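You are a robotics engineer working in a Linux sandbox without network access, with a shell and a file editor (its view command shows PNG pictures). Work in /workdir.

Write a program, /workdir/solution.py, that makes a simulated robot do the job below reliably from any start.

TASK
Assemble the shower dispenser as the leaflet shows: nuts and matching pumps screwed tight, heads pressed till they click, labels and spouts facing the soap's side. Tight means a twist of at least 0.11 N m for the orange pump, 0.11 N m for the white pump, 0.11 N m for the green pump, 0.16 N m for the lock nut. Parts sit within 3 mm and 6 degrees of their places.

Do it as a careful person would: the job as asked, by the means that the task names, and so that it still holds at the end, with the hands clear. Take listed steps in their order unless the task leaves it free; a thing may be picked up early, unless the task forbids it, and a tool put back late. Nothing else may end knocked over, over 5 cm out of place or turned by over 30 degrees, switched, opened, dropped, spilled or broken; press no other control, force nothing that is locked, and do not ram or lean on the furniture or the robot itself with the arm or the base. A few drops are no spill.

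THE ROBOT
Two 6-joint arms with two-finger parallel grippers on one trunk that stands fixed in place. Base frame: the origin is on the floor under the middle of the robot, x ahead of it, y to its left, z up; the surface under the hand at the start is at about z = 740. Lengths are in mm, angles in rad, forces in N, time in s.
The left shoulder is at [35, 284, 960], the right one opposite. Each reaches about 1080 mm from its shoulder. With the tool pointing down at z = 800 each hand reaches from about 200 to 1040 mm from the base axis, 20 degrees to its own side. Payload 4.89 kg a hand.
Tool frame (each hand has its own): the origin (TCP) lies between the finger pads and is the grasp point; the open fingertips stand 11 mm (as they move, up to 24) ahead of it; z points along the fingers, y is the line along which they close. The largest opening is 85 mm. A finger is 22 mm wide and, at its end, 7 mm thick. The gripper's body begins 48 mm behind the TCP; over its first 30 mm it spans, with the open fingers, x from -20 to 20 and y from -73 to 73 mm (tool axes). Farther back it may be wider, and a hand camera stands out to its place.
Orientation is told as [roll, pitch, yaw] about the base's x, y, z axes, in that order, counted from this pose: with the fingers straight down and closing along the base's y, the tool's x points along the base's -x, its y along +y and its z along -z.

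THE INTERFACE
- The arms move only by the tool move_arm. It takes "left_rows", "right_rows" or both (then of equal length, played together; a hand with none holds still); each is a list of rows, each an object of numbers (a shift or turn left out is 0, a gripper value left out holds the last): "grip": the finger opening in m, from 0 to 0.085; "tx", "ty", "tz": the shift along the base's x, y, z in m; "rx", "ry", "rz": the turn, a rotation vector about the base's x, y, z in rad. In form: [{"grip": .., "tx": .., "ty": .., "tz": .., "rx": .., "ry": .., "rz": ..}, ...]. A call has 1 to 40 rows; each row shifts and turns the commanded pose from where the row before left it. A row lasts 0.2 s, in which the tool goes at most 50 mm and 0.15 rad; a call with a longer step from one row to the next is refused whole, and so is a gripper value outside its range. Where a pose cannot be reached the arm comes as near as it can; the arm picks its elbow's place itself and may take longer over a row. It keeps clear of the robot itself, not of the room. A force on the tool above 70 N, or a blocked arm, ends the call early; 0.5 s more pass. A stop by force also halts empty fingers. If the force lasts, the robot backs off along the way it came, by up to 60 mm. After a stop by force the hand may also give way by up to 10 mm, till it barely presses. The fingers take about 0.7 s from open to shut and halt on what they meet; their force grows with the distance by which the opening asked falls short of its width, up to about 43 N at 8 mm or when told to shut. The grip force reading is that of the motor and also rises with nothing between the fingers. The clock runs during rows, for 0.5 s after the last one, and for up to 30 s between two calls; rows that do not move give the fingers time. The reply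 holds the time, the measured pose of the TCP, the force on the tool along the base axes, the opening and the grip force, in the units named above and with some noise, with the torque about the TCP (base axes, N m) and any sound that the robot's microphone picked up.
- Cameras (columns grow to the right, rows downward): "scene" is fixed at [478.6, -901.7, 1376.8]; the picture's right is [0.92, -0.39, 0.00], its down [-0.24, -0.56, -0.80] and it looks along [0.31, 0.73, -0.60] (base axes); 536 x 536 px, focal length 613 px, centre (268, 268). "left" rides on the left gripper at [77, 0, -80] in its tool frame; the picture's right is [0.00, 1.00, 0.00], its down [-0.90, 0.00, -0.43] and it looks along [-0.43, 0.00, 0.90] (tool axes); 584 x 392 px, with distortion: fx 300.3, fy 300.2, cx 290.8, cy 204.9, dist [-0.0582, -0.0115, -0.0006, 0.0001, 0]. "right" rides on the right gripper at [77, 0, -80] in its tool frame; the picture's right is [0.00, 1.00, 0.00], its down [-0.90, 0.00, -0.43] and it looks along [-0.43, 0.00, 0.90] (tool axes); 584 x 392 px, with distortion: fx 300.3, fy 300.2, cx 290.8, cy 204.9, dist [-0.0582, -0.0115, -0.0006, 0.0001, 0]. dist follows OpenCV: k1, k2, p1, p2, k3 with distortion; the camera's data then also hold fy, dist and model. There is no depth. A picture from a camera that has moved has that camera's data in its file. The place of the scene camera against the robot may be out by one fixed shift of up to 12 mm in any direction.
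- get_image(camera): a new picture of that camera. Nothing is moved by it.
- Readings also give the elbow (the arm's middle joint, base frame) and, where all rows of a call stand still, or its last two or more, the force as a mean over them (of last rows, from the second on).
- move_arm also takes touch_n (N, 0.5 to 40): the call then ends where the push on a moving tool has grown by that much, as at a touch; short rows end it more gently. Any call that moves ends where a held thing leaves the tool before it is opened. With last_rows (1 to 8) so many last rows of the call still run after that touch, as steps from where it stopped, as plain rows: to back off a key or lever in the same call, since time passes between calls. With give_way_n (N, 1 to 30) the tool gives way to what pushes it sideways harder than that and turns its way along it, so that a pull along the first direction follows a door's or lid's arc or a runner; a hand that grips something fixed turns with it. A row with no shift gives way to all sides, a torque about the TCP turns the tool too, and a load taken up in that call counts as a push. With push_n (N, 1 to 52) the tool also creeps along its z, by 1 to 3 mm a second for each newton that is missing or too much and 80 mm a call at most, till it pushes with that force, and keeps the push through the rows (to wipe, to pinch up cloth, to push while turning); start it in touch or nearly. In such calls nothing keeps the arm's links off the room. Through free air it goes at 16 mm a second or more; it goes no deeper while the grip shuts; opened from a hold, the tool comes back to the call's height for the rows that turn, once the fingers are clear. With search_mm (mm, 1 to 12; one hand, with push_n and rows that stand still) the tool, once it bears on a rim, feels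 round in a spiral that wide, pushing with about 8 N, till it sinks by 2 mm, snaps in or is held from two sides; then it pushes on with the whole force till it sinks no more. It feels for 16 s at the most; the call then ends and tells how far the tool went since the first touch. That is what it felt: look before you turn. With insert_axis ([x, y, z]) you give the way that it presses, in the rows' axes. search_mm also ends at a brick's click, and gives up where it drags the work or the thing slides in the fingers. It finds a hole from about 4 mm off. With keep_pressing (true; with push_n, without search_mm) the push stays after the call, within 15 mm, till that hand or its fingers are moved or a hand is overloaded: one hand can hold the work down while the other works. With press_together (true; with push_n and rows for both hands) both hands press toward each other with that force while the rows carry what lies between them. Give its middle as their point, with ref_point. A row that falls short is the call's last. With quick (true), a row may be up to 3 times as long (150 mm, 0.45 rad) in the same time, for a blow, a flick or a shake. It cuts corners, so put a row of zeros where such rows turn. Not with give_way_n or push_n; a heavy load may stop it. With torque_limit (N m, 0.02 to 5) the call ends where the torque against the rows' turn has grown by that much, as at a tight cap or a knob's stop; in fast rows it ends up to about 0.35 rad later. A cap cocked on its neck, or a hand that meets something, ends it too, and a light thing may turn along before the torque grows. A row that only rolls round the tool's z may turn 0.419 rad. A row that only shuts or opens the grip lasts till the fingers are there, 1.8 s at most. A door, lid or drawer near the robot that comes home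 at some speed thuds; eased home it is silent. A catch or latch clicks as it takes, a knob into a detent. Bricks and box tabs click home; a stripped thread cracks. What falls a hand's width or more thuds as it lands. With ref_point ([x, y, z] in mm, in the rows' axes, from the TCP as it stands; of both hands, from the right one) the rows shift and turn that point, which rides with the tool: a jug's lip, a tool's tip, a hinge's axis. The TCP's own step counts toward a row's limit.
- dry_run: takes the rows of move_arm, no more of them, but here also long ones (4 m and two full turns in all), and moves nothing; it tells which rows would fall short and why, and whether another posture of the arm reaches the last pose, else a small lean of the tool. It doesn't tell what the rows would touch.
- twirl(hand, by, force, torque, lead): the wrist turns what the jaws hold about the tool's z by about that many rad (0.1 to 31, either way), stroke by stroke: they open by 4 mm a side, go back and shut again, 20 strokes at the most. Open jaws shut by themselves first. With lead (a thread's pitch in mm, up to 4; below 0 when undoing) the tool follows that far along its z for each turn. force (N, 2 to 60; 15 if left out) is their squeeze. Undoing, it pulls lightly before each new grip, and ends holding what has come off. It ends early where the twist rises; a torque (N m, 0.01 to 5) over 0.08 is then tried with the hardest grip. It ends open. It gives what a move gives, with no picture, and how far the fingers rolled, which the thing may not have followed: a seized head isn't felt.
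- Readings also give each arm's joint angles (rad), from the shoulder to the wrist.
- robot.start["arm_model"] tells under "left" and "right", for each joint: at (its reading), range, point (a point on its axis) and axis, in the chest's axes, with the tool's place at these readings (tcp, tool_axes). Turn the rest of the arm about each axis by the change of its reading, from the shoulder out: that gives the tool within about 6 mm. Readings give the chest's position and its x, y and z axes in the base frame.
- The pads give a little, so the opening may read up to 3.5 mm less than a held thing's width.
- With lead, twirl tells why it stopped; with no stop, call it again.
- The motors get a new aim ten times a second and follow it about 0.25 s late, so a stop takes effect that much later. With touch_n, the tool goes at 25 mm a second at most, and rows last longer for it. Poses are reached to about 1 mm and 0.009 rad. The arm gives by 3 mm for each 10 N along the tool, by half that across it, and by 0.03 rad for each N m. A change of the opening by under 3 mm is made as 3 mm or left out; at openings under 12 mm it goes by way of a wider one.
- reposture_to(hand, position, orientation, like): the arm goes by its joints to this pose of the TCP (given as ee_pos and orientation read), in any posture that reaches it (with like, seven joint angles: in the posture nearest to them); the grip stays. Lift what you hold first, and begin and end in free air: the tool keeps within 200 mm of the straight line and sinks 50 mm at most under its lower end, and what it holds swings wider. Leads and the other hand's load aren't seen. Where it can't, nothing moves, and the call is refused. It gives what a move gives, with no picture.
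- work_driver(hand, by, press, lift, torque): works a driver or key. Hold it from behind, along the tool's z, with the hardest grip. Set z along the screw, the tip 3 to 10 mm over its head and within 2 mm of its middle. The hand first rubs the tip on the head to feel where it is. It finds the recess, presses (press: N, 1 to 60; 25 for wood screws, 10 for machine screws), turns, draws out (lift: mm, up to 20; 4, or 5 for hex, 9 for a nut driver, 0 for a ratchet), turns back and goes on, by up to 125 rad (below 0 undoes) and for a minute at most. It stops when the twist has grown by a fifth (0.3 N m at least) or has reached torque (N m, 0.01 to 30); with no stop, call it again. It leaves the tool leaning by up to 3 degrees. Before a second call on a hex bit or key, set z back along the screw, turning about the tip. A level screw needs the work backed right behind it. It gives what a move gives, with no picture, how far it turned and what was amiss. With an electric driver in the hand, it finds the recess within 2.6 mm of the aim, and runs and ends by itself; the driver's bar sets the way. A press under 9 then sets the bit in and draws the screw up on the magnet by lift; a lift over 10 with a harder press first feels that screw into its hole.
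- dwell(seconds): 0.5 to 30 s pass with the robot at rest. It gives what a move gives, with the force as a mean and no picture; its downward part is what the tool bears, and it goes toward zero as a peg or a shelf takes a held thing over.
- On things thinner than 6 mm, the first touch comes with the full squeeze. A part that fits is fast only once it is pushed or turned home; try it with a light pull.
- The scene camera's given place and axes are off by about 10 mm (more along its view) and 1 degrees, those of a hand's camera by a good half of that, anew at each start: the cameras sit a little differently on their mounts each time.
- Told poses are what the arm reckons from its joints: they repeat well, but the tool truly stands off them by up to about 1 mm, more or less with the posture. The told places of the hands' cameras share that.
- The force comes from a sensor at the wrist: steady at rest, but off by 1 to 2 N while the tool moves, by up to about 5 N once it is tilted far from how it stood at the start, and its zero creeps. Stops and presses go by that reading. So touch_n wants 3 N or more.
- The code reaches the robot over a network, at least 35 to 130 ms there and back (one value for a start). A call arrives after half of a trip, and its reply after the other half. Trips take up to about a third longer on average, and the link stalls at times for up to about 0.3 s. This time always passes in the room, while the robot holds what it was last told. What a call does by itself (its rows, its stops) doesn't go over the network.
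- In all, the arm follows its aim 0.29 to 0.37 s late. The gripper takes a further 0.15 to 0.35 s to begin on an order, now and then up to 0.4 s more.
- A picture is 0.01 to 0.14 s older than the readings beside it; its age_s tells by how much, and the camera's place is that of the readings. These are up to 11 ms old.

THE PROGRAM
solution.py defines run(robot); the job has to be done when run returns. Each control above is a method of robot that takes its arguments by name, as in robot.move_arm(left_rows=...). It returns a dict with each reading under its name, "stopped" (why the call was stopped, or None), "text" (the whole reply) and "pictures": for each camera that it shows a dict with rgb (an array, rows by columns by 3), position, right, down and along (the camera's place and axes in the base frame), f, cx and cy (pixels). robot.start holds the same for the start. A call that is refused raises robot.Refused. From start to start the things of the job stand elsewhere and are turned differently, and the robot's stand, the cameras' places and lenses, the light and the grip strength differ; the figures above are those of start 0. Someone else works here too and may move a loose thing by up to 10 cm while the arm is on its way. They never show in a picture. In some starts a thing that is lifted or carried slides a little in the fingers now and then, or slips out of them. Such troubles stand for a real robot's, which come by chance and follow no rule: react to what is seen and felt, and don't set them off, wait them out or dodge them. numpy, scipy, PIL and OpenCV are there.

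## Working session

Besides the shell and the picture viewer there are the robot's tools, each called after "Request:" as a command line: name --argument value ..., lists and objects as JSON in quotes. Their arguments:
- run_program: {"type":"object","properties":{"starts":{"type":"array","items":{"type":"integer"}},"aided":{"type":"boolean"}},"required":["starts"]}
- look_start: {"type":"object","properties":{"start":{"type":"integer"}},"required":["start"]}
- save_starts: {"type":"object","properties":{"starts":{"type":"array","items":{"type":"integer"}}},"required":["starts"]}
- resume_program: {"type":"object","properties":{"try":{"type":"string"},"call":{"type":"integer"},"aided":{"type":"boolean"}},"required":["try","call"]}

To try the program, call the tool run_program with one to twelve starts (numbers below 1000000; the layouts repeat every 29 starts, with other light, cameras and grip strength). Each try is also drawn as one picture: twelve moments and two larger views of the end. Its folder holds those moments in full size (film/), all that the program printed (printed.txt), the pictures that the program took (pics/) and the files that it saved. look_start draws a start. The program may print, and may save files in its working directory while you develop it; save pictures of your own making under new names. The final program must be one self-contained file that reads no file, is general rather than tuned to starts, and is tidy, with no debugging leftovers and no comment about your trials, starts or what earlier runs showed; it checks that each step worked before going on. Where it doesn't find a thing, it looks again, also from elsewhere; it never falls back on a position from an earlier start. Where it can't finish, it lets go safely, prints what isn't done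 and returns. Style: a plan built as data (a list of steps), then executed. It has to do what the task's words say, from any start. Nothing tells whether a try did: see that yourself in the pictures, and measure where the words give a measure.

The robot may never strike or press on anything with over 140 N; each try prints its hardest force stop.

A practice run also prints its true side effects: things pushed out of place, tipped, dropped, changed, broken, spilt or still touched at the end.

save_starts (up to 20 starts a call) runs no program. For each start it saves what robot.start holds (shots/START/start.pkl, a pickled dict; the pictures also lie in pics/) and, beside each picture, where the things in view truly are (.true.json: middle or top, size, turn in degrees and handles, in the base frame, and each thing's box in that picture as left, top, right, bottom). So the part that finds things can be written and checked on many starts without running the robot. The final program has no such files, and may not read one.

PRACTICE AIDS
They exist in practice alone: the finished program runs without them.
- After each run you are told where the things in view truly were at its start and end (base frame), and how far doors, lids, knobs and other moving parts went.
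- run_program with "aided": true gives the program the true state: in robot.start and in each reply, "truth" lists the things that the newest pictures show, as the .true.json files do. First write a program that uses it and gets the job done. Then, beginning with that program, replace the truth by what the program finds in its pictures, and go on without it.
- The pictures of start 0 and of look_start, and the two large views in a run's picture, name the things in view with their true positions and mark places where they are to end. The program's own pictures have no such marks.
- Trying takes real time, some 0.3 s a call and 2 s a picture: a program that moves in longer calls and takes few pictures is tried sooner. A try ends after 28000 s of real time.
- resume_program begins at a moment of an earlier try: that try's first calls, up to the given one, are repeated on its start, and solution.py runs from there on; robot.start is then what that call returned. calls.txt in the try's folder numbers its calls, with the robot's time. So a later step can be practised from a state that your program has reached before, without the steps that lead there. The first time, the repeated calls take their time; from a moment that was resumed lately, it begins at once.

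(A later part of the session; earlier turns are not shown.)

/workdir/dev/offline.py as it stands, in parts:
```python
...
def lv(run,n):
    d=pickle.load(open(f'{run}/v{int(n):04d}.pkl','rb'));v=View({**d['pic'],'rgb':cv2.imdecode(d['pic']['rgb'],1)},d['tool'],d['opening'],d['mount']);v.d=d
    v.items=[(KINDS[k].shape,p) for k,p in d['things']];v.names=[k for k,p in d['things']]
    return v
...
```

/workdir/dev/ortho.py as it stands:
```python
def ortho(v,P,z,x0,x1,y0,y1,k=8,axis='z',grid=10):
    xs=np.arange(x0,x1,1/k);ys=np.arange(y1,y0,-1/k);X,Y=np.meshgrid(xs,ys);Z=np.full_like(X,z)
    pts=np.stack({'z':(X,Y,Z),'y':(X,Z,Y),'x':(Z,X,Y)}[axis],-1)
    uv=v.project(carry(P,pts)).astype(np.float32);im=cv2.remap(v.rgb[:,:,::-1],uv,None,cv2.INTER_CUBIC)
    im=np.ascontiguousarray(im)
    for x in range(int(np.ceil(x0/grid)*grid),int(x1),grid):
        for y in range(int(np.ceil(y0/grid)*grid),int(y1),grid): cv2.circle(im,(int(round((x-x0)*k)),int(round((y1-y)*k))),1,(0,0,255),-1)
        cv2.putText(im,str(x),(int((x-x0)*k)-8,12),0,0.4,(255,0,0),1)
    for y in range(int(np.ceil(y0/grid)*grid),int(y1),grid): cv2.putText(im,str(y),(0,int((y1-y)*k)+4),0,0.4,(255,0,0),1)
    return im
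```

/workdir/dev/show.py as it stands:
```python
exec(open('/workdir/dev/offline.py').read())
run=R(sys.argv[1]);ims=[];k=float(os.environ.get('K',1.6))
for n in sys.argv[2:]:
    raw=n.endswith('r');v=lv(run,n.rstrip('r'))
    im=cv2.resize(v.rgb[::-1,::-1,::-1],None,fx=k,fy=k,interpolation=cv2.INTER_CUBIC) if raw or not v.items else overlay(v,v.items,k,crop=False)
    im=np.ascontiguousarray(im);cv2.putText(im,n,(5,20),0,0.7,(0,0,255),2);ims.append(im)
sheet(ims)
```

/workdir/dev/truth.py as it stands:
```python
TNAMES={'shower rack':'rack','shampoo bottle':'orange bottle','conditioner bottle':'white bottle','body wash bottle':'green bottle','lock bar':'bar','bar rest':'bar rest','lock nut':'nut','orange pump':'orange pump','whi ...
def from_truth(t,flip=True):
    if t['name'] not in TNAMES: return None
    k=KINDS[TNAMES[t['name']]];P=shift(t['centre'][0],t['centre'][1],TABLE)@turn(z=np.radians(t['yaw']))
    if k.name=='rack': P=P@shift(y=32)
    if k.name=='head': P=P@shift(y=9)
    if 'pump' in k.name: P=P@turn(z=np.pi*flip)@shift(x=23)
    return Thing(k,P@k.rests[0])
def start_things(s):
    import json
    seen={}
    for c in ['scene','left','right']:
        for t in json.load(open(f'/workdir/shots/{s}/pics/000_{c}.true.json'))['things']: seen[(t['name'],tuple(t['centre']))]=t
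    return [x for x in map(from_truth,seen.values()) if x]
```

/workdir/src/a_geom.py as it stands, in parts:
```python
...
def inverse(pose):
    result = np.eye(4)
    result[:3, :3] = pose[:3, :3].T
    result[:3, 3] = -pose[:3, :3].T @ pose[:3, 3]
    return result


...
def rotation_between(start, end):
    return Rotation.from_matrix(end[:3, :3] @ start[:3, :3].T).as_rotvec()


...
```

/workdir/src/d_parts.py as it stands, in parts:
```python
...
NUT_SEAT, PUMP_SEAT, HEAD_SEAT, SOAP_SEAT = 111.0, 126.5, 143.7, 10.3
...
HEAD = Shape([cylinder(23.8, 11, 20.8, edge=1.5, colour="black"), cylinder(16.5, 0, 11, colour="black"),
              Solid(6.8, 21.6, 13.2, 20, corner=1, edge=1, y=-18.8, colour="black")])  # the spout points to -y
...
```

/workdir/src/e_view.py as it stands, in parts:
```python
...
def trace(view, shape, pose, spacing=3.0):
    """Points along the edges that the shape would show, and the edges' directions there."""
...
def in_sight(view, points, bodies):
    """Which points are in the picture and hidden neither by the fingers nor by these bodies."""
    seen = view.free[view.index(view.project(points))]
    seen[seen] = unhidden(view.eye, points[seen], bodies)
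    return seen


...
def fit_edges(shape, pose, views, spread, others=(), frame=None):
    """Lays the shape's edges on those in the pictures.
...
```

```bash
cd /workdir; for d in runs/033_* runs/034_* runs/026_* runs/027_*; do echo "$(basename $d): $(awk '/ take /{t=$0; sub(/.* take /,"",t); sub(/ (left|right) .*/,"",t); n++; s=0} /SLID/{if(!s){printf "%s#%d ", t, n; s=1}} /slipped out/{printf "OUT(%s#%d) ", t, n}' $d/log.txt)"; done; grep -h "seen soap" runs/033_*/log.txt runs/034_*/log.txt | cut -d']' -f2- | head -70
```

```text
033_start203: 
033_start204: head#14 
033_start205: OUT(white bottle#2) 
033_start206: 
033_start207: 
033_start208: 
033_start209: soap#16 
033_start210: green bottle#3 
033_start211: orange bottle#1 white bottle#3 white pump#11 
033_start212: OUT(orange bottle#1) orange bottle#3 green bottle#8 green bottle#9 nut#12 OUT(nut#13) soap#25 soap#26 OUT(soap#26) 
033_start213: 
033_start214: soap#18 
034_start215: white bottle#2 OUT(white bottle#3) OUT(soap#20) 
034_start216: 
034_start217: 
034_start218: 
034_start219: OUT(bar#4) bar#5 
034_start220: OUT(soap#14) soap#15 soap#17 soap#18 OUT(soap#19) 
034_start221: soap#17 
034_start222: white bottle#2 
034_start223: OUT(orange bottle#1) orange bottle#2 
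034_start224: 
034_start225: 
034_start226: 
026_start145: 
026_start146: 
026_start148: soap#17 
026_start149: 
026_start150: soap#18 
026_start151: 
026_start152: 
026_start158: green bottle#3 green bottle#4 green pump#13 
026_start162: 
026_start163: orange bottle#1 
026_start166: orange bottle#1 
026_start168: 
027_start175: orange bottle#1 
027_start182: 
027_start183: 
027_start184: nut#8 nut#9 nut#10 nut#11 orange pump#14 head#18 head#19 head#20 head#21 head#23 head#24 head#25 head#26 head#27 
027_start185: 
027_start186: 
027_start189: orange bottle#1 
027_start190: dish#17 dish#18 dish#19 dish#20 
027_start193: 
027_start194: soap#17 soap#18 
027_start196: 
027_start198: 
   seen soap [ 0.32  0.17 -0.19] [-0.  0. -0.] 0.98 apart 0.15 
   seen soap [ 0.39  0.25 -0.1 ] [-0.  0. -0.] 0.93 apart 0.26 
   seen soap [ 0.38  0.03 -0.06] [0.   0.01 0.  ] 0.94 apart 0.19 
   seen soap [ 0.75 -0.12 -0.36] [-0.  0.  0.] 0.98 apart 0.34 
   seen soap [ 0.94 -0.21 -0.3 ] [ 0.    0.01 -0.  ] 0.97 apart 0.48 
   seen soap [ 0.46 -0.02 -0.3 ] [ 0.    0.01 -0.  ] 0.83 apart 0.18 
   seen soap [ 0.33 -0.11  0.17] [ 0.   -0.01 -0.  ] 0.97 apart 0.35 
   seen soap [ 0.45 -0.02 -0.34] [ 0. -0. -0.] 0.97 apart 0.18 
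   seen soap [-0.28 -0.1  -0.05] [ 0.   -0.01 -0.  ] 0.96 apart 0.23 
   seen soap [ 0.02  0.09 -0.39] [ 0.   -0.01 -0.  ] 0.97 apart 0.21 
   seen soap [ 0.47  0.2  -0.39] [-0. -0.  0.] 0.96 apart 0.19 
   seen soap [ 0.48  0.17 -0.64] [-0.   -0.01  0.  ] 0.97 apart 0.19 
   seen soap [ 1.36 -0.18 -1.27] [ 0.  0. -0.] 0.96 apart 0.42 
   seen soap [ 1.53 -0.26 -1.47] [ 0.    0.01 -0.  ] 0.94 apart 0.43 
   seen soap [-1.86 -0.07  1.12] [ 0.    0.03 -0.  ] 0.88 apart 1.01 SLID
   seen soap [ 0.38  0.2  -0.06] [-0.   -0.01  0.  ] 0.94 apart 0.34 
   seen soap [ 0.47  0.04 -0.5 ] [ 0.   -0.01  0.  ] 0.98 apart 0.19 
   seen soap [-0.16  0.06  0.09] [-0.    0.01  0.  ] 0.92 apart 0.14 
   seen soap [-0.09  0.01 -0.6 ] [-0.   -0.01  0.  ] 0.91 apart 0.34 
   seen soap [ 1.33  0.06 -1.3 ] [0.   0.01 0.  ] 0.98 apart 0.4 
   seen soap [ 1.02  0.15 -1.33] [-0.    0.01 -0.  ] 0.97 apart 0.29 
   seen soap [ 0.91  0.07 -0.57] [-0.    0.01  0.  ] 0.85 apart 0.34 
   seen soap [ 0.82  0.05 -0.84] [-0.  0.  0.] 0.97 apart 0.27 
   seen soap [ 2.83 -0.34  3.35] [ 0.    0.08 -0.  ] 0.96 apart 3.62 SLID
   seen soap [2.34 0.02 3.46] [-0.    0.08  0.  ] 0.94 apart 3.33 SLID
   seen soap [ 0.52 -0.09 -1.04] [ 0.    0.01 -0.  ] 0.93 apart 0.22 
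   seen soap [ 2.27 -0.15  1.37] [ 0.    0.05 -0.  ] 1.0 apart 2.23 SLID
   seen soap [ 0.4   0.1  -0.77] [-0.    0.01  0.  ] 0.98 apart 0.16 
   seen soap [ 0.59  0.04 -0.96] [ 0.    0.01 -0.  ] 1.0 apart 0.15 
   seen soap [-0.05 -0.17 -0.32] [-0.   -0.03  0.  ] 1.0 apart 0.35 
   seen soap [ 1.21 -0.06 -1.5 ] [-0.   -0.01  0.  ] 0.98 apart 0.44 
   seen soap [-0.62 -0.1  -0.21] [-0.    0.01  0.  ] 0.8 apart 0.6 
   seen soap [-0.59 -0.17 -1.01] [ 0.    0.06 -0.  ] 0.96 apart 1.23 SLID
   seen soap [-0.28 -0.07 -1.02] [ 0.    0.06 -0.  ] 0.93 apart 1.06 SLID
   seen soap [-0.22  0.13 -0.8 ] [-0.   -0.02  0.  ] 0.99 apart 0.53 
   seen soap [-0.02 -0.01 -1.13] [-0. -0.  0.] 1.0 apart 0.58 
   seen soap [ 0.61 -0.04 -0.96] [-0.    0.01  0.  ] 0.96 apart 0.15 
   seen soap [ 0.4  -0.06 -0.76] [0.   0.01 0.  ] 0.99 apart 0.16 
   seen soap [0.22 0.09 0.07] [-0.   -0.01  0.  ] 0.98 apart 0.22 
   seen soap [ 0.73  0.01 -1.22] [-0.    0.01  0.  ] 1.0 apart 0.2 
   seen soap [ 1.2   0.14 -1.18] [ 0.    0.02 -0.  ] 0.99 apart 0.3 
   seen soap [ 0.72  0.18 -0.91] [-0.    0.01  0.  ] 0.93 apart 0.18 
   seen soap [ 0.49  0.04 -0.89] [ 0.    0.01 -0.  ] 0.99 apart 0.16 
   seen soap [ 0.77  0.14 -0.87] [-0.    0.01 -0.  ] 1.0 apart 0.18 
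   seen soap [2.52 0.37 3.57] [-0.    0.08  0.  ] 0.8 apart 3.57 SLID
   seen soap [3.31 0.09 4.4 ] [0.   0.12 0.  ] 0.96 apart 4.54 SLID
   seen soap [ 1.72 -0.06 -1.22] [ 0.    0.03 -0.  ] 0.82 apart 0.48 
   seen soap [ 1.53 -0.14 -0.96] [ 0.    0.02 -0.  ] 0.91 apart 0.52 
   seen soap [-0.39 -0.05 -0.58] [ 0.    0.07 -0.  ] 0.88 apart 1.07 SLID
   seen soap [-0.38  0.09 -0.63] [-0.    0.07  0.  ] 0.93 apart 1.16 SLID
   seen soap [ 0.07  0.03 -0.66] [-0.    0.09  0.  ] 0.83 apart 1.03 SLID
   seen soap [ 0.28  0.18 -1.03] [-0.    0.11  0.  ] 0.94 apart 1.23 SLID
   seen soap [-0.54 -0.01 -0.03] [ 0.    0.01 -0.  ] 0.71 apart 0.49 
   seen soap [ 1.34  0.11 -0.71] [ 0.    0.01 -0.  ] 0.9 apart 0.55 
   seen soap [ 1.74  0.14 -1.36] [ 0.    0.01 -0.  ] 0.92 apart 0.52 
   seen soap [-0.22  0.04  0.36] [ 0.   -0.01 -0.  ] 0.98 apart 0.11 
   seen soap [ 1.58 -0.    0.96] [-0.    0.02  0.  ] 0.98 apart 1.59 SLID
   seen soap [ 1.07 -0.05  1.24] [ 0.    0.02 -0.  ] 0.96 apart 1.37 SLID
   seen soap [-0.48  0.2   0.17] [ 0.   -0.02 -0.  ] 0.99 apart 0.24 
   seen soap [ 0.25 -0.18 -0.57] [ 0. -0. -0.] 0.9 apart 0.18 
   seen soap [ 0.48 -0.11 -1.14] [-0.    0.01  0.  ] 0.98 apart 0.3 
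   seen soap [ 0.44  0.07 -0.81] [-0.    0.01  0.  ] 0.99 apart 0.16 
   seen soap [ 0.51 -0.03 -0.5 ] [-0. -0.  0.] 0.98 apart 0.18 
   seen soap [ 0.78  0.18 -0.76] [-0.  0.  0.] 0.97 apart 0.24 
   seen soap [ 0.2  -0.02 -0.5 ] [-0.    0.03  0.  ] 0.99 apart 0.3 
   seen soap [ 0.76 -0.07 -1.66] [ 0.    0.05 -0.  ] 0.99 apart 0.56 
   seen soap [ 0.85 -0.17 -1.09] [ 0. -0. -0.] 0.96 apart 0.28 
   seen soap [ 0.79 -0.03 -1.34] [ 0.    0.01 -0.  ] 1.0 apart 0.23 
```

```bash
cd /workdir; export OMP_NUM_THREADS=1 OPENBLAS_NUM_THREADS=1; grep -n -A2 'Kind("soap"' runs/027_start194/solution.py; grep -h "inspect soap" runs/026_*/log.txt runs/027_*/log.txt | cut -d']' -f2-; echo; grep -h "inspect soap" runs/033_*/log.txt runs/034_*/log.txt | cut -d']' -f2-; grep -h "take soap" runs/033_*/log.txt runs/034_*/log.txt | cut -d' ' -f5-10 | sort | uniq -c; cat dev/soaptest.py; K=1.1 python dev/show.py 034_start220 382 386 448 452 455r 473
```

```text
728:    Kind("soap", SOAP, grasps(15, 60.8, (90, 270), (4,), FINE_TILTS, (0, -6, 6)) + grasps(15, 39.2, (0, 180), (4,)),
729-         turns=2, entry=30, drop=5))}
730-INVENTORY = ("rack", "bar", "orange bottle", "green bottle", "white bottle", "dish", "soap", "holder",
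 inspect soap 2 [-1.44 -0.63  0.8 ] [-0. -0. -0.] 1.0
 inspect soap 2 [ 0.38 -0.31  0.89] [0.   0.   0.01] 1.0
 inspect soap 2 [-0.86 -0.28  1.57] [-0.    0.    0.01] 1.0
 inspect soap 2 [ 0.32 -3.39  1.71] [ 0.   -0.   -0.01] 1.0
 inspect soap 2 [ 0.63 -1.13  2.07] [-0.   -0.    0.01] 1.0
 inspect soap 2 [ 0.98 -0.57  1.14] [ 0.   -0.    0.01] 1.0
 inspect soap 2 [-0.79 -0.35  1.24] [-0.  0.  0.] 1.0
 inspect soap 2 [ 0.53 -0.21  1.58] [ 0.   -0.   -0.01] 1.0
 inspect soap 2 [ 0.2  -2.01  0.19] [-0.  0. -0.] 1.0
 inspect soap 2 [-0.92 -1.56  1.28] [-0. -0. -0.] 1.0
 inspect soap 2 [ 0.28 -1.06 -0.02] [ 0. -0. -0.] 1.0
 inspect soap 2 [-0.8  -0.73  1.1 ] [ 0.   -0.   -0.02] 1.0
 inspect soap 2 [-0.37  0.81  1.46] [-0.    0.    0.02] 1.0
 inspect soap 2 [ 0.47 -0.91 -1.65] [-0.   -0.   -0.01] 0.74
 inspect soap 2 [-0.25 -2.3   1.19] [ 0.   -0.    0.01] 1.0
 inspect soap 2 [-0.31 -1.28  0.93] [-0. -0. -0.] 1.0
 inspect soap 2 [ 1.6  -1.01  1.09] [-0. -0. -0.] 1.0
 inspect soap 2 [-0.6  -2.73  0.34] [-0.   -0.    0.01] 1.0
 inspect soap 2 [ 0.64 -1.36  1.26] [-0. -0. -0.] 1.0
 inspect soap 2 [ 1.56 -1.08  0.96] [ 0. -0.  0.] 1.0

 inspect soap 2 [-0.81 -0.61 -0.  ] [ 0.  0. -0.] 1.0
 inspect soap 2 [-0.22 -0.01 -0.  ] [ 0.    0.   -0.01] 1.0
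 inspect soap 2 [ 0.29  0.23 -0.  ] [0. 0. 0.] 1.0
 inspect soap 2 [ 0.08  0.53 -0.  ] [0. 0. 0.] 1.0
 inspect soap 2 [-0.47  1.05 -0.  ] [0. 0. 0.] 1.0
 inspect soap 2 [ 1.05  0.44 -0.  ] [0. 0. 0.] 1.0
 inspect soap 2 [-0.61 -0.1  -0.  ] [0. 0. 0.] 1.0
 inspect soap 2 [ 0.61  0.75 -0.  ] [0. 0. 0.] 1.0
 inspect soap 2 [-0.28 -0.15 -0.  ] [0. 0. 0.] 1.0
 inspect soap 2 [-0.45  0.01 -0.  ] [0. 0. 0.] 1.0
 inspect soap 2 [ 0.4  1.  -0. ] [0.   0.   0.01] 1.0
 inspect soap 2 [ 0.5   0.05 -0.  ] [ 0.  0. -0.] 1.0
 inspect soap 2 [ 0.45 -0.17 -0.  ] [ 0.    0.   -0.01] 1.0
 inspect soap 2 [ 0.04  0.61 -0.  ] [ 0.  0. -0.] 1.0
 inspect soap 2 [-0.6   0.07 -0.  ] [0.   0.   0.01] 1.0
 inspect soap 2 [-0.54 -0.21 -0.  ] [0. 0. 0.] 1.0
 inspect soap 2 [ 0.32 -3.05 -0.  ] [0. 0. 0.] 0.99
 inspect soap 2 [ 0.24 -0.51 -0.  ] [0. 0. 0.] 1.0
 inspect soap 2 [-0.69  0.56 -0.  ] [0. 0. 0.] 1.0
 inspect soap 2 [ 0.26 -0.26 -0.  ] [0. 0. 0.] 1.0
 inspect soap 2 [ 0.   0.4 -0. ] [ 0.  0. -0.] 1.0
 inspect soap 2 [-0.02  0.85 -0.  ] [ 0.  0. -0.] 1.0
 inspect soap 2 [ 0.12 -0.39 -0.  ] [ 0.  0. -0.] 1.0
      1 left tilts 0.14 0.14 width 60.8
     26 left tilts 0.28 0.28 width 60.8
      2 left tilts 0.42 0.42 width 60.8
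      1 right tilts 0.0 0.0 width 39.2
      3 right tilts 0.14 0.14 width 60.8
      5 right tilts 0.28 0.28 width 60.8
      1 right tilts 0.52 0.52 width 39.2

# practice only: dish and soap against a phantom dispenser
def run(robot):
    import contextlib,sys
    out=sys.stdout;f=open('log.txt','w')
    with contextlib.redirect_stdout(f):
        J=Job(robot);W=J.world;J.survey()
        ph=[Thing(KINDS[s.part],W.rack.pose@s.seat,s.seat) for s in PLAN[:-2] if s.action!='draw']
        W.things+=ph
        def top():
            hand=min(J.hands,key=lambda h:h.pose[2,3]);W.things[:]=[t for t in W.things if t not in ph]
            p=carry(W.rack.pose,(0,TRAY,0));goals=[]
            for yaw in (0,.6,-.6,np.pi):
                T=shift(*p[:2],TABLE+175)@turn(z=yaw)@turn(y=-0.35)@DOWN@shift(*-CAMERA);goals.append(T)
                T=shift(*p[:2],TABLE+175)@turn(z=yaw)@turn(y=0.35)@DOWN@shift(*-CAMERA);goals.append(T)
            goals.sort(key=lambda T:(T[:3,:3]@[-0.43,0,0.9])[2])
            if J.visit(hand,goals,OPEN):
                v=hand.look();d=W.named('dish')[0];s=W.named('soap')[0];L=(1.5,1.5,0,0,0,.01)
                r=fit_edges(RACK,W.rack.pose,[v],L,W.bodies(W.rack))[0];o=[]
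                for t in (d,s):
                    if t.seat is None: continue
                    z=FLOOR if t is d else SOAP_SEAT;g=t.pose.copy();g[2,3]=TABLE+z
                    q,sh=fit_edges(t.kind.shape,g,[v],(2,2,0,0,0,.04),W.bodies(t));q=inverse(r)@q
                    o+=[t.kind.name,(q[:2,3]-(0,TRAY)).round(1),round(np.degrees(wrap(2*yaw_of(q))/2),1),'seen',(t.seat[:2,3]-(0,TRAY)).round(1)]
                print('TOP',_S['n'],*o,'rack',(inverse(r)@W.rack.pose)[:2,3].round(1),flush=True);print('TOP',*o,file=out)
                hand.move(line(hand.aim,shift(z=200)@hand.aim)) if hand.arm.joints(shift(z=200)@hand.aim)[1][0] else J.park(hand)
            W.things+=ph
            for t in ph: t.pose=W.rack.pose@t.seat
        try:
            PLAN[-1].play=9
            _attempt(J,J.lay,PLAN[-2]);top()
            for k in range(3):
                _attempt(J,J.lay,PLAN[-1]);top()
                if k<2: s=W.named('soap')[0];J.set_aside(s,J.free(s))
        except Failed as e: print('FAILED',e,file=out)
        J.leave()
```

View /workdir/pics/m.png

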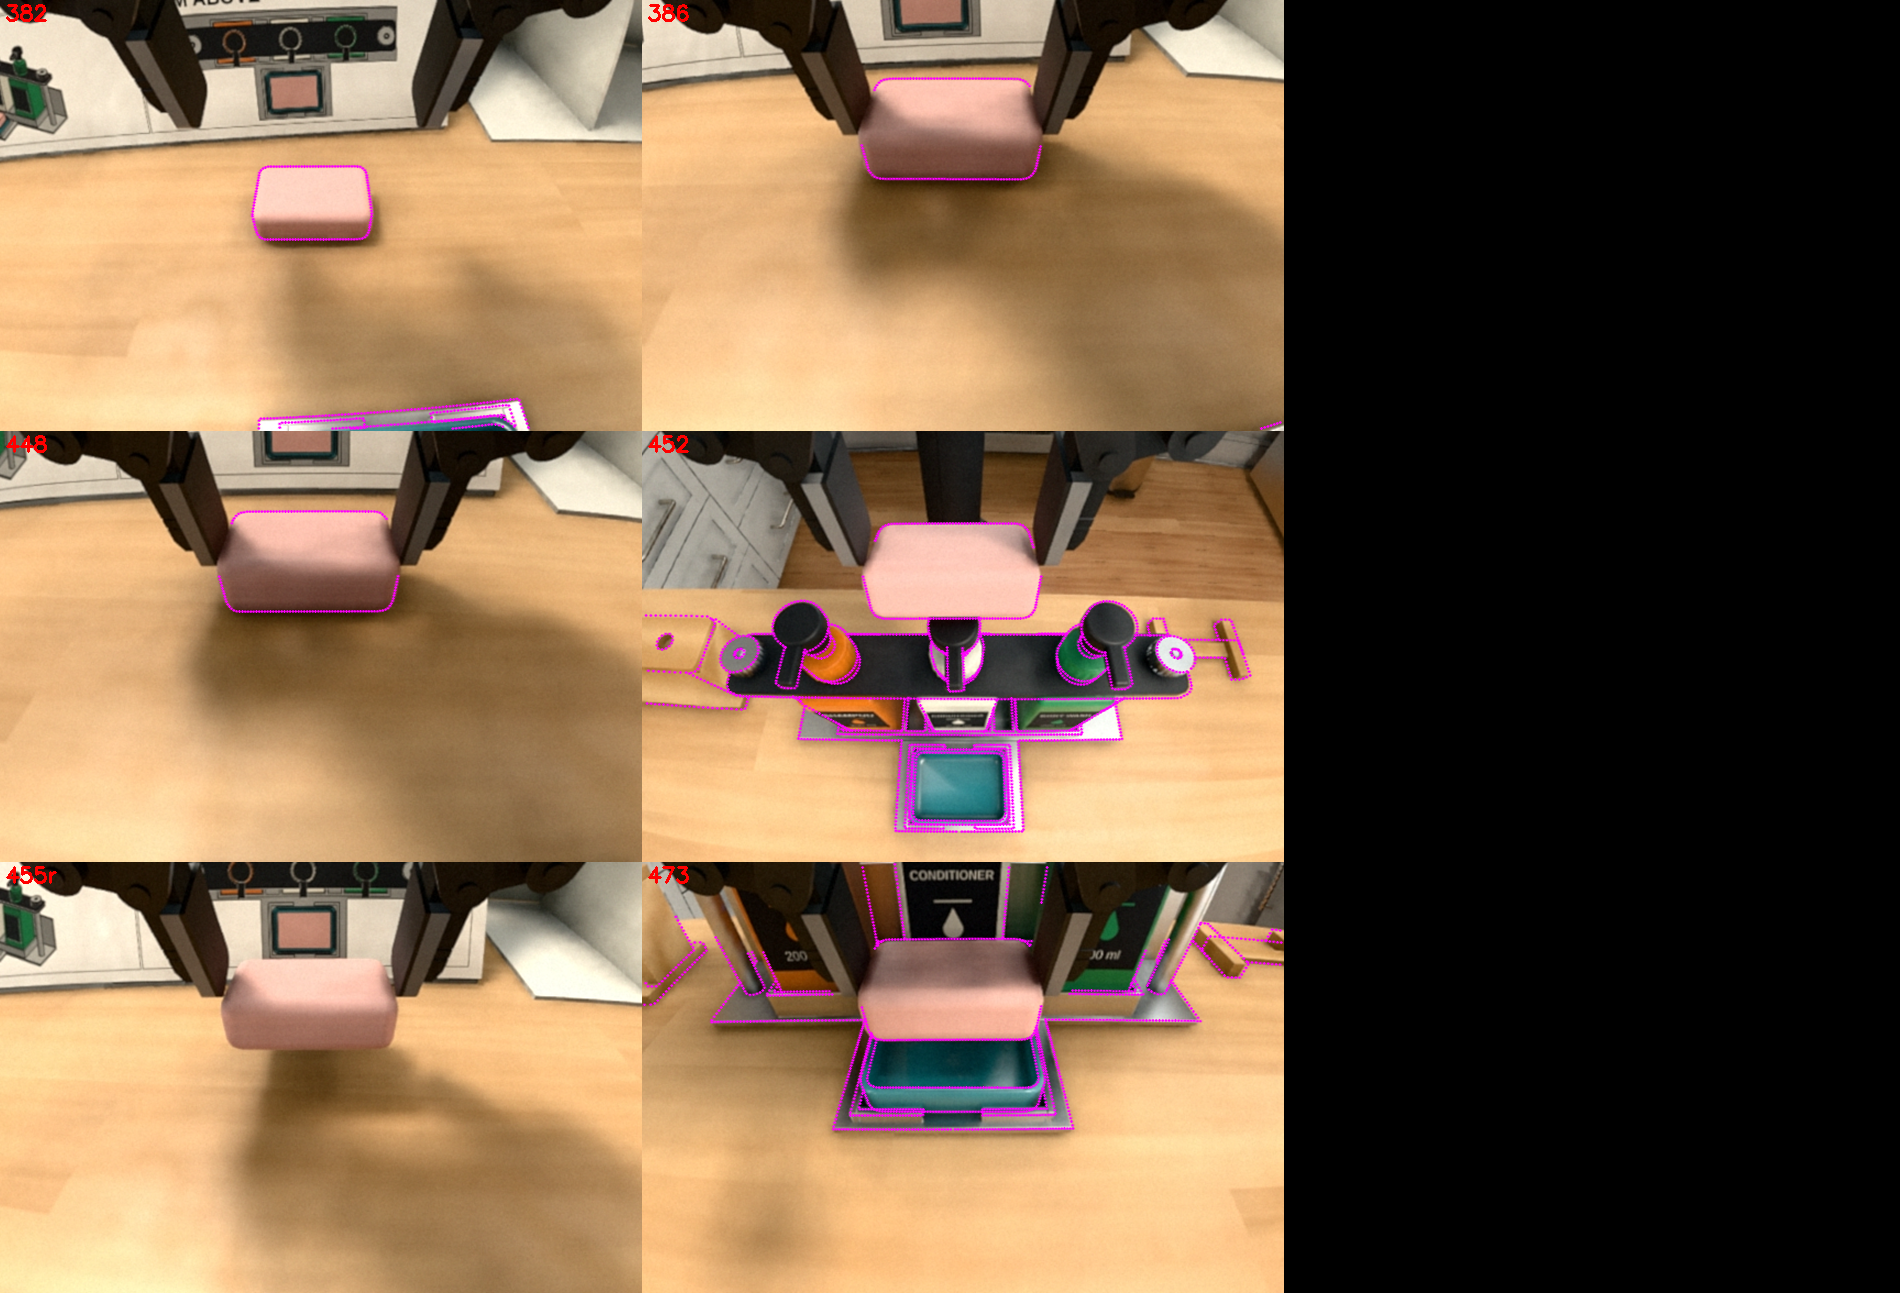

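```bash
cd /workdir; export OMP_NUM_THREADS=1 OPENBLAS_NUM_THREADS=1; cat > dev/x30.py <<'EOF'
exec(open('/workdir/dev/offline.py').read())
# 6-dof fit of the seated heads over all later views
for run in sorted(glob.glob('/workdir/runs/03[34]_*')):
    log=open(run+'/log.txt').read().splitlines()
    ns=[int(l[1:].split()[0]) for l in log if '===== lay lay the dish' in l]
    if not ns: continue
    files=[int(f[-8:-4]) for f in sorted(glob.glob(run+'/v*.pkl'))]
    vs=[lv(run,n) for n in files if n>=ns[0]-3][:40]
    last=vs[-1];out=[]
    rack=[p for k,p in last.d['things'] if k=='rack'][0]
    for i,(k,p) in enumerate(last.d['things']):
        if k!='head': continue
        others=[it for j,it in enumerate(last.items) if j!=i]
        use=[v for v in vs if in_sight(v,trace(v,HEAD,p)[0],others).sum()>30]
        use=sorted(use,key=lambda v:np.linalg.norm(v.eye-p[:3,3]))[:6]
        q,sh=fit_edges(HEAD,p,use,(2,2,2,.1,.1,.1),others)
        r=inverse(rack)@q
        out.append(f"x{r[0,3]:6.1f} y{r[1,3]:4.1f} z{r[2,3]-HEAD_SEAT:4.1f} rot{np.degrees(rotation_between(np.eye(4),r)).round(1)} {sh:.2f} n{len(use)}")
    print(run[-3:],' | '.join(sorted(out)))
EOF
python dev/x30.py; ls runs/034_start215 | grep "^v05[2-5]"; K=2.2 python dev/show.py 034_start215 530r 532r
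```

```text
203 x  -0.3 y-0.4 z-0.6 rot[-1.   0.1  1.4] 0.51 n4 | x  72.1 y 0.5 z-1.0 rot[ 0.1 -0.8  0.9] 0.83 n4 | x -71.7 y-1.0 z-0.3 rot[-1.5 -0.2  0.9] 0.65 n4
204 x  -0.0 y-0.2 z 0.4 rot[-6.5 -0.1 -0.4] 0.57 n5 | x  71.6 y 0.2 z 0.1 rot[-2.5  0.6  1.2] 0.93 n4 | x -71.9 y-0.2 z-0.6 rot[-0.7  0.4 -0.5] 0.75 n5
205 x  -0.2 y-0.9 z 0.3 rot[-0.2  0.9 -0.5] 0.74 n6 | x  71.5 y-0.7 z 1.1 rot[2.6 0.9 0.1] 0.88 n5 | x -71.7 y-1.1 z 0.4 rot[-3.   1.2 -0.8] 0.79 n6
206 x   0.1 y-0.5 z-0.4 rot[-5.8  1.2  0.9] 0.78 n5 | x  71.9 y-1.2 z-1.1 rot[-1.   0.3 -1.4] 0.85 n5 | x -71.1 y 0.1 z-0.9 rot[-0.1 -0.4 -1.3] 0.91 n6
207 x  -0.7 y-0.5 z 0.4 rot[-2.  -0.3 -0.8] 0.60 n4 | x  71.3 y 0.1 z-0.6 rot[-2.2 -0.4 -1.4] 0.91 n4 | x -72.1 y-1.4 z 1.0 rot[-0.9  0.3 -0.1] 0.81 n4
208 x  -0.0 y-0.6 z 0.0 rot[ 0.2  0.  -1.4] 0.81 n5 | x  71.2 y-0.0 z 0.2 rot[-0.2 -0.8 -0.5] 0.85 n4 | x -71.3 y 0.1 z 0.3 rot[-1.5  1.5  0.1] 0.92 n5
209 x   0.2 y 0.6 z-1.7 rot[-1.1  0.  -0.2] 0.81 n5 | x  72.5 y 0.7 z-1.6 rot[-0.5  0.   0.1] 0.89 n5 | x -72.0 y 0.3 z-1.6 rot[ 0.4  0.7 -0.9] 0.87 n5
210 x  -0.2 y 0.8 z 0.5 rot[ 0.1 -0.2  0.5] 0.58 n5 | x  71.7 y 1.8 z-0.7 rot[-0.9  0.1 -0. ] 0.77 n4 | x -72.5 y 0.2 z-0.2 rot[ 0.3 -0.2  0.7] 0.57 n4
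211 x   0.1 y-1.2 z-0.2 rot[-0.7 -0.9 -0.1] 0.71 n4 | x  70.7 y-0.9 z-0.3 rot[-1.4 -0.1 -1.6] 0.86 n4 | x -72.0 y-0.9 z-0.1 rot[-0.7 -0.2  0.6] 0.76 n4
212 x  -0.1 y-1.9 z 1.6 rot[-1.9  0.8  0.3] 0.73 n6 | x  70.8 y-1.7 z 1.5 rot[-0.5 -0.7 -0.1] 0.80 n6 | x -71.6 y-1.6 z 0.3 rot[ 1.5 -0.7 -1.1] 0.82 n6
213 x  -1.1 y-1.3 z 0.1 rot[-1.3  4.8 -2.5] 0.76 n4 | x  71.2 y-1.3 z 0.8 rot[ 0.4 -2.3  0.2] 0.81 n4 | x -70.9 y-0.9 z 0.4 rot[-1.1 -0.5  0.4] 0.78 n4
214 x  -0.5 y-0.1 z 0.1 rot[ 0.3  2.8 -1.2] 0.63 n5 | x  71.5 y-0.8 z-0.5 rot[-0.4  0.2 -0.7] 0.81 n5 | x -72.0 y-0.4 z-1.1 rot[-0.4  0.1 -0.5] 0.85 n6
215 x   1.1 y 0.3 z-0.3 rot[-1.5 -0.9 -0.3] 0.85 n6 | x  72.5 y-0.0 z 0.5 rot[-7.3 -1.3  1. ] 0.90 n6 | x -71.6 y 0.3 z 0.2 rot[-1.1  0.6  0.2] 0.88 n6
216 x  -1.3 y-0.1 z-0.6 rot[-0.7  0.3 -0.4] 0.77 n4 | x  71.2 y-0.8 z-0.8 rot[-0.5 -0.4 -0.6] 0.87 n4 | x -72.2 y-0.7 z-0.6 rot[-0.3 -0.1  0.3] 0.85 n5
217 x   0.4 y 0.9 z-0.6 rot[-1.  -0.4 -0.8] 0.67 n4 | x  72.2 y 1.3 z-1.5 rot[-1.2  0.4 -2.2] 0.85 n4 | x -72.1 y 0.5 z-0.5 rot[-1.  -0.4  1.3] 0.59 n4
218 x   0.3 y-0.9 z-0.1 rot[-1.1 -0.7  0.7] 0.68 n4 | x  72.5 y-0.8 z-0.0 rot[-1.1  0.5 -1.8] 0.90 n4 | x -71.8 y 0.3 z-0.5 rot[-0.5 -0.6  0.4] 0.74 n4
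220 x  -0.4 y-0.2 z-0.3 rot[ 2.5 -1.5  1. ] 0.88 n6 | x  71.6 y-0.4 z-1.0 rot[ 0.4 -0.7  1. ] 0.86 n6 | x -73.2 y-0.4 z-0.7 rot[ 0.5  0.2 -0.4] 0.87 n6
221 x  -0.5 y-0.2 z-0.8 rot[-1.3 -0.4 -0.5] 0.76 n5 | x  71.9 y 0.1 z-1.4 rot[-0.3 -0.1  0.1] 0.85 n5 | x -72.2 y-0.7 z-0.8 rot[-0.4 -0.2 -0.3] 0.90 n5
222 x   0.0 y-0.0 z-0.1 rot[-0.  -1.3  0.1] 0.57 n4 | x  71.3 y-0.8 z 0.1 rot[-1.1 -0.  -2.1] 0.89 n4 | x -72.8 y 0.3 z 0.1 rot[-2.8 -0.3 -2. ] 0.62 n4
224 x  -0.2 y-0.0 z-0.5 rot[ 0.   1.8 -0.6] 0.80 n4 | x  72.1 y 0.0 z-0.7 rot[-0.8  0.8 -0.4] 0.92 n4 | x -71.4 y 0.1 z 0.1 rot[-1.3 -0.1 -0.1] 0.90 n4
225 x   0.7 y-0.9 z-0.5 rot[-2.2  0.1  0.8] 0.76 n4 | x  72.2 y-0.6 z-0.9 rot[-0.4  0.2  1.2] 0.90 n4 | x -71.4 y-0.3 z-0.5 rot[-0.1 -0.7 -1. ] 0.89 n4
226 x  -0.0 y 0.4 z-0.6 rot[ 0.   0.4 -0.1] 0.66 n4 | x  71.9 y 0.5 z-1.0 rot[ 0.  -0.6 -0.4] 0.86 n4 | x -71.5 y-0.0 z-0.3 rot[ 0.1 -0.4 -2.3] 0.80 n3
v0520.pkl
v0522.pkl
v0530.pkl
v0532.pkl
v0535.pkl
v0537.pkl
v0541.pkl
v0544.pkl
v0546.pkl
v0551.pkl
v0553.pkl
v0555.pkl
v0557.pkl
```

View /workdir/pics/m.png

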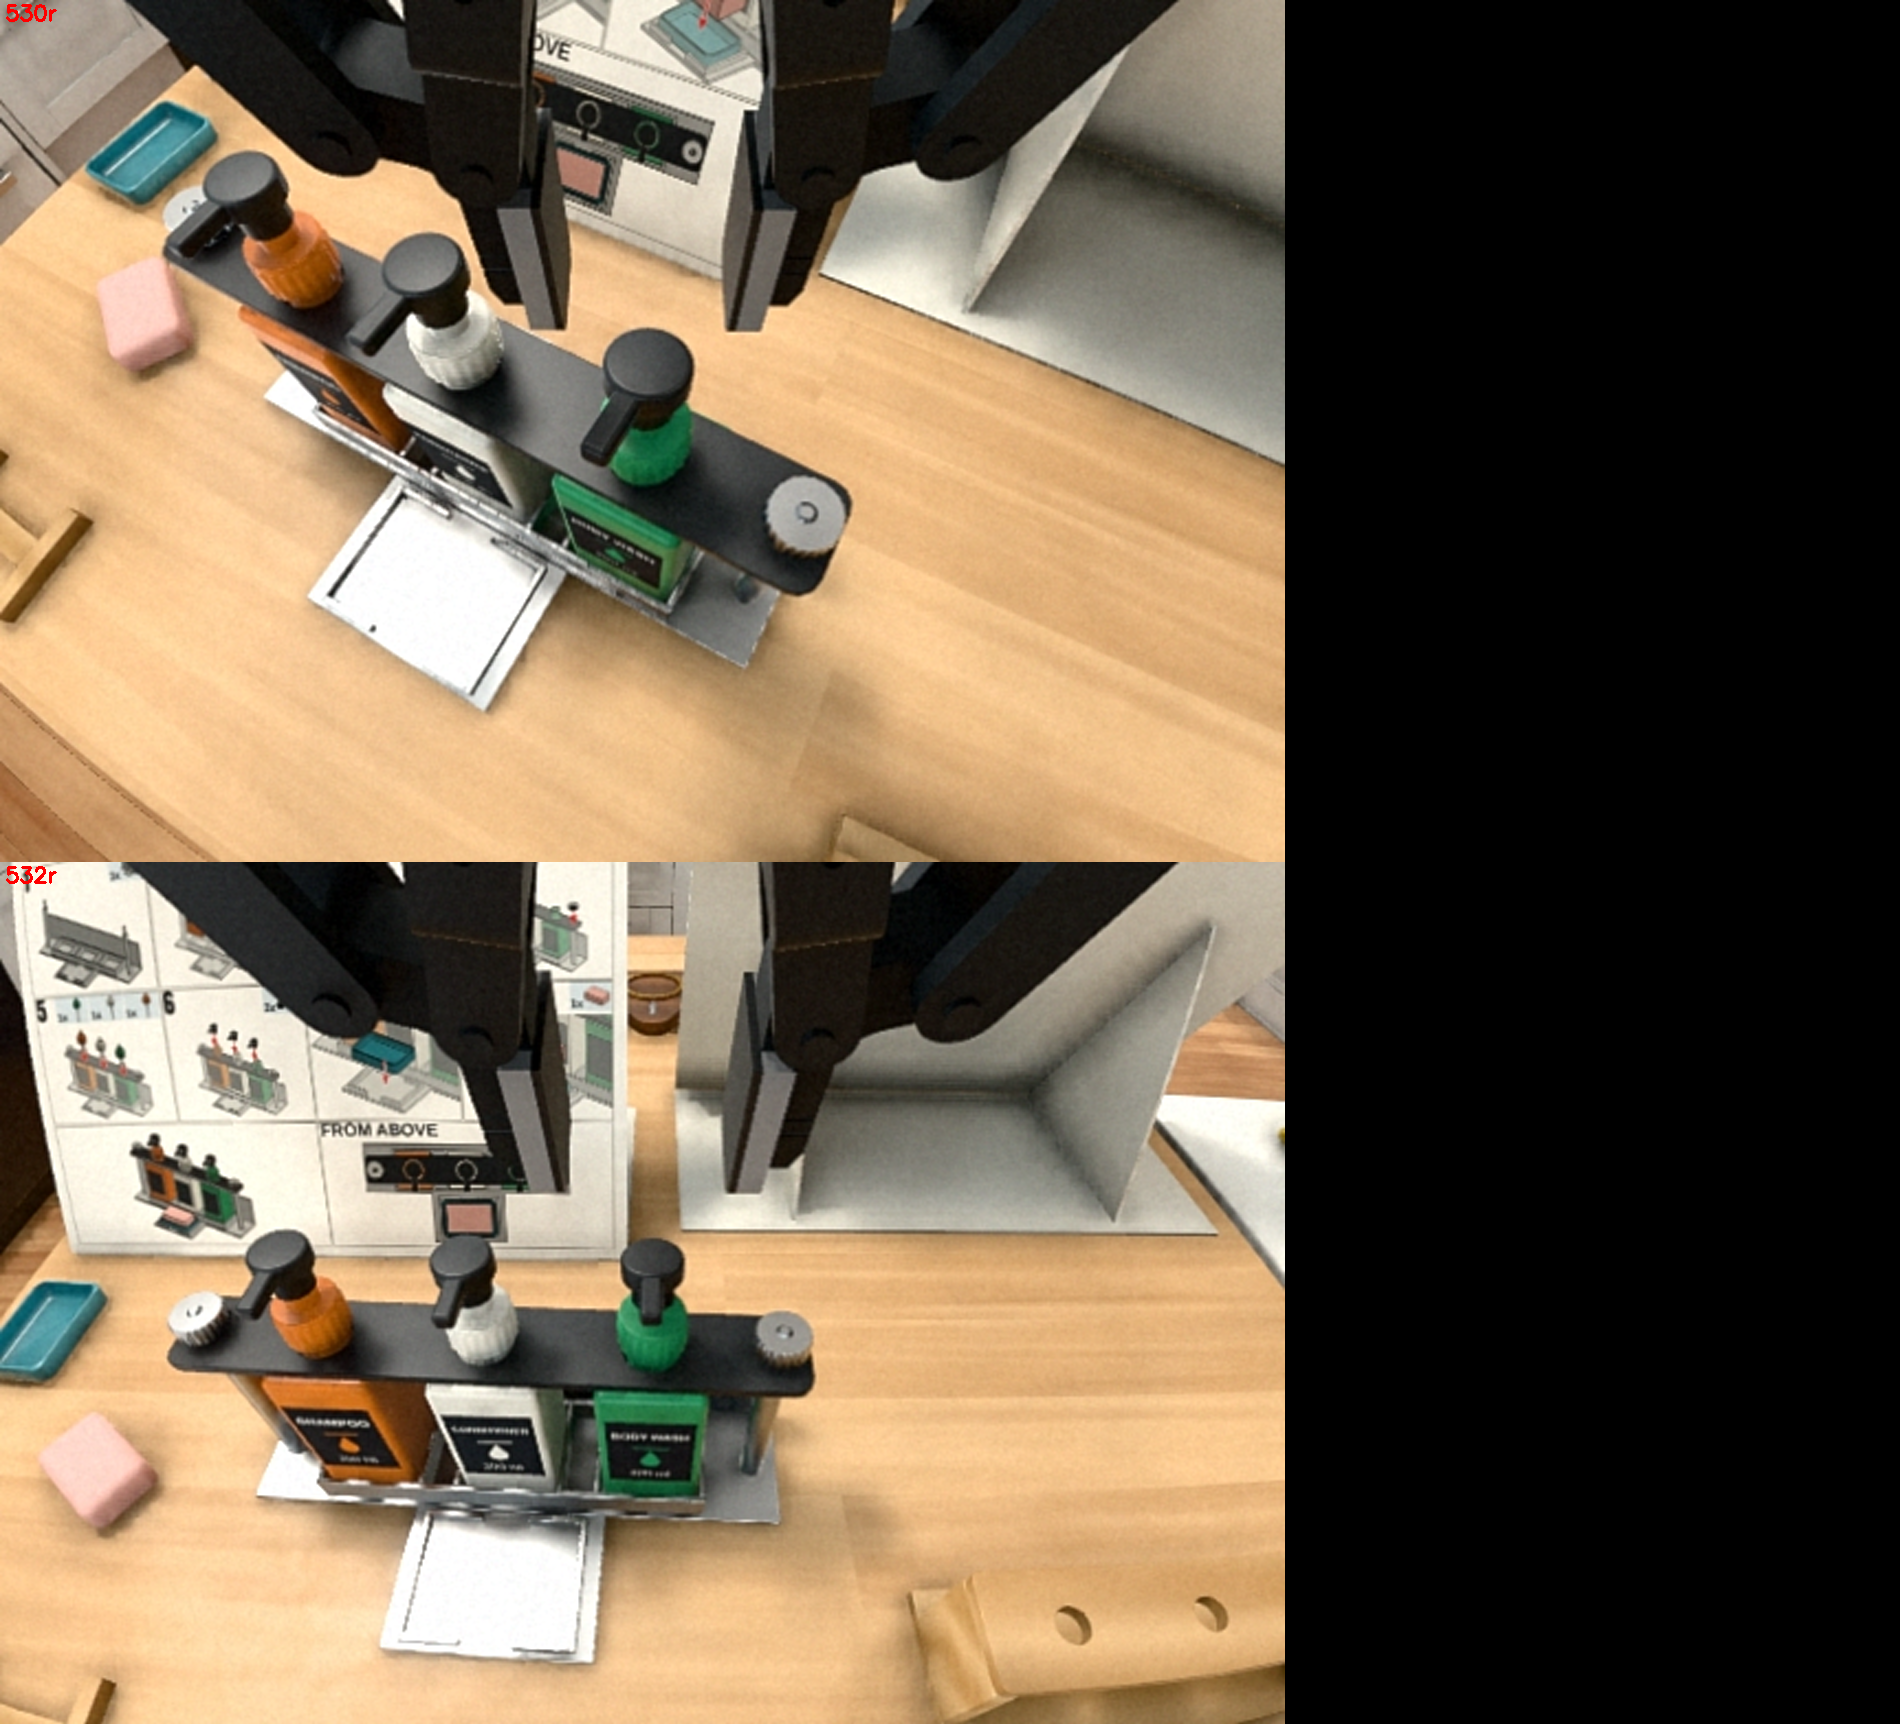

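```bash
cd /workdir; export OMP_NUM_THREADS=1 OPENBLAS_NUM_THREADS=1; cat src/a_geom.py | sed -n 1,99p; cat dev/ed.py; cat dev/common.py; K=1.1 python dev/show.py 034_start223 411 413 417 240
```

```text
"""Assembles the shower dispenser of the leaflet with two arms and their hand cameras.

Lengths are in mm, angles in rad, forces in N. A pose is a 4 x 4 matrix in the base frame.
"""
import itertools
from dataclasses import dataclass, replace
from functools import partial

import cv2
import numpy as np
from scipy import ndimage
from scipy.optimize import least_squares
from scipy.spatial import ConvexHull
from scipy.spatial.transform import Rotation

HANDS = ("left", "right")
TABLE = 740.0
OPEN = 85.0
UP = np.array([0.0, 0.0, 1.0])


class Failed(Exception):
    """A step did not work."""


# ---------------------------------------------------------------- poses

def shift(x=0.0, y=0.0, z=0.0):
    pose = np.eye(4)
    pose[:3, 3] = x, y, z
    return pose


def turn(x=0.0, y=0.0, z=0.0):
    """The pose that turns by the rotation vector (x, y, z)."""
    pose = np.eye(4)
    pose[:3, :3] = cv2.Rodrigues(np.array([x, y, z], float))[0]
    return pose


def inverse(pose):
    result = np.eye(4)
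    result[:3, :3] = pose[:3, :3].T
    result[:3, 3] = -pose[:3, :3].T @ pose[:3, 3]
    return result


def carry(pose, points):
    return np.asarray(points, float) @ pose[:3, :3].T + pose[:3, 3]


def carry_spheres(poses, spheres):
    """The spheres (x, y, z, radius) at each of these poses."""
    poses = np.asarray(poses).reshape(-1, 4, 4)
    centres = spheres[:, :3] @ poses[:, :3, :3].transpose(0, 2, 1) + poses[:, None, :3, 3]
    return np.concatenate([centres, np.broadcast_to(spheres[:, 3:], (*centres.shape[:2], 1))], 2)


def rotation_between(start, end):
    return Rotation.from_matrix(end[:3, :3] @ start[:3, :3].T).as_rotvec()


def distance(a, b):
    return float(np.linalg.norm(a[:3, 3] - b[:3, 3]))


def yaw_of(pose):
    return float(np.arctan2(pose[1, 0], pose[0, 0]))


def wrap(angle):
    return (angle + np.pi) % (2 * np.pi) - np.pi


def unit(vectors):
    vectors = np.asarray(vectors, float)
    return vectors / np.maximum(np.linalg.norm(vectors, axis=-1, keepdims=True), 1e-9)


def between(start, end, share):
    pose = turn(*rotation_between(start, end) * share) @ start
    pose[:3, 3] = start[:3, 3] + (end - start)[:3, 3] * share
    return pose


def levelled(pose, middle):
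    """The pose turned about this point of its frame till the axis that is most nearly upright is so."""
    axis = pose[:3, abs(pose[2, :3]).argmax()]
    pivot = carry(pose, middle)
    return shift(*pivot) @ turn(*np.cross(axis * np.sign(axis[2]), UP)) @ shift(*-pivot) @ pose


def line(start, end, step=20.0, angle=0.1):
    """Poses along the straight line from start (left out) to end."""
    count = int(max(distance(start, end) / step, np.linalg.norm(rotation_between(start, end)) / angle)) + 1
    return [between(start, end, number / count) for number in range(1, count + 1)]


DOWN = turn(y=np.pi)  # the tool at orientation [0, 0, 0]
def sub(f,a,b):
    f='/workdir/src/'+f.removesuffix('.py')+'.py';s=open(f).read(); assert s.count(a)==1,(f,a,s.count(a)); open(f,'w').write(s.replace(a,b))
def cut(f,a,z,b):
    """replace from marker a up to (not including) marker z"""
    f='/workdir/src/'+f.removesuffix('.py')+'.py';s=open(f).read(); assert s.count(a)==1,(f,a,s.count(a)); i=s.index(a);j=s.index(z,i+1) if z else len(s); open(f,'w').write(s[:i]+b+s[j:])
import pickle,glob,sys,time,os
def src(*names):
    return ''.join(open(f).read() for n in names for f in sorted(glob.glob(f'/workdir/src/{n}_*.py')))
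def toolpose(r,h):
    P=np.eye(4);P[:3,:3]=Rotation.from_euler('xyz',r[h+'_orientation']).as_matrix()@DOWN[:3,:3];P[:3,3]=r[h+'_ee_pos'];return P
def mountof(x): return shift(*x[:3])@turn(*np.array(x[3:6])/1000)
def overlay(view,items,k=3,pad=25,crop=True):
    im=cv2.resize(view.rgb[:,:,::-1],None,fx=k,fy=k,interpolation=cv2.INTER_CUBIC);allp=[]
    for shape,pose in items:
        p,d=trace(view,shape,pose,2.5);s=in_sight(view,p,items);uv=view.project(p[s]);allp.append(uv)
        for u in (uv+0.5)*k-0.5: cv2.circle(im,tuple((u*8).round().astype(int)),6,(255,0,255),-1,cv2.LINE_AA,3)
    uv=np.vstack(allp)
    if crop and len(uv):
        a=np.maximum(uv.min(0)-pad/2,0).astype(int)*k;b=(uv.max(0)+pad/2).astype(int)*k
        im=im[a[1]:b[1],a[0]:b[0]]
    return im[::-1,::-1]
def sheet(ims,W=1900,out='/workdir/pics/m.png'):
    rows=[];cur=[];w=0
    for im in ims:
        if w+im.shape[1]>W and cur: rows.append(cur);cur=[];w=0
        cur.append(im[:,:W]);w+=im.shape[1]
    rows.append(cur);R=[]
    for r in rows:
        H=max(i.shape[0] for i in r);a=np.hstack([cv2.copyMakeBorder(np.ascontiguousarray(i),0,H-i.shape[0],0,0,0) for i in r]);R.append(cv2.copyMakeBorder(a,0,0,0,W-a.shape[1],0))
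    cv2.imwrite(out,np.vstack(R))
```

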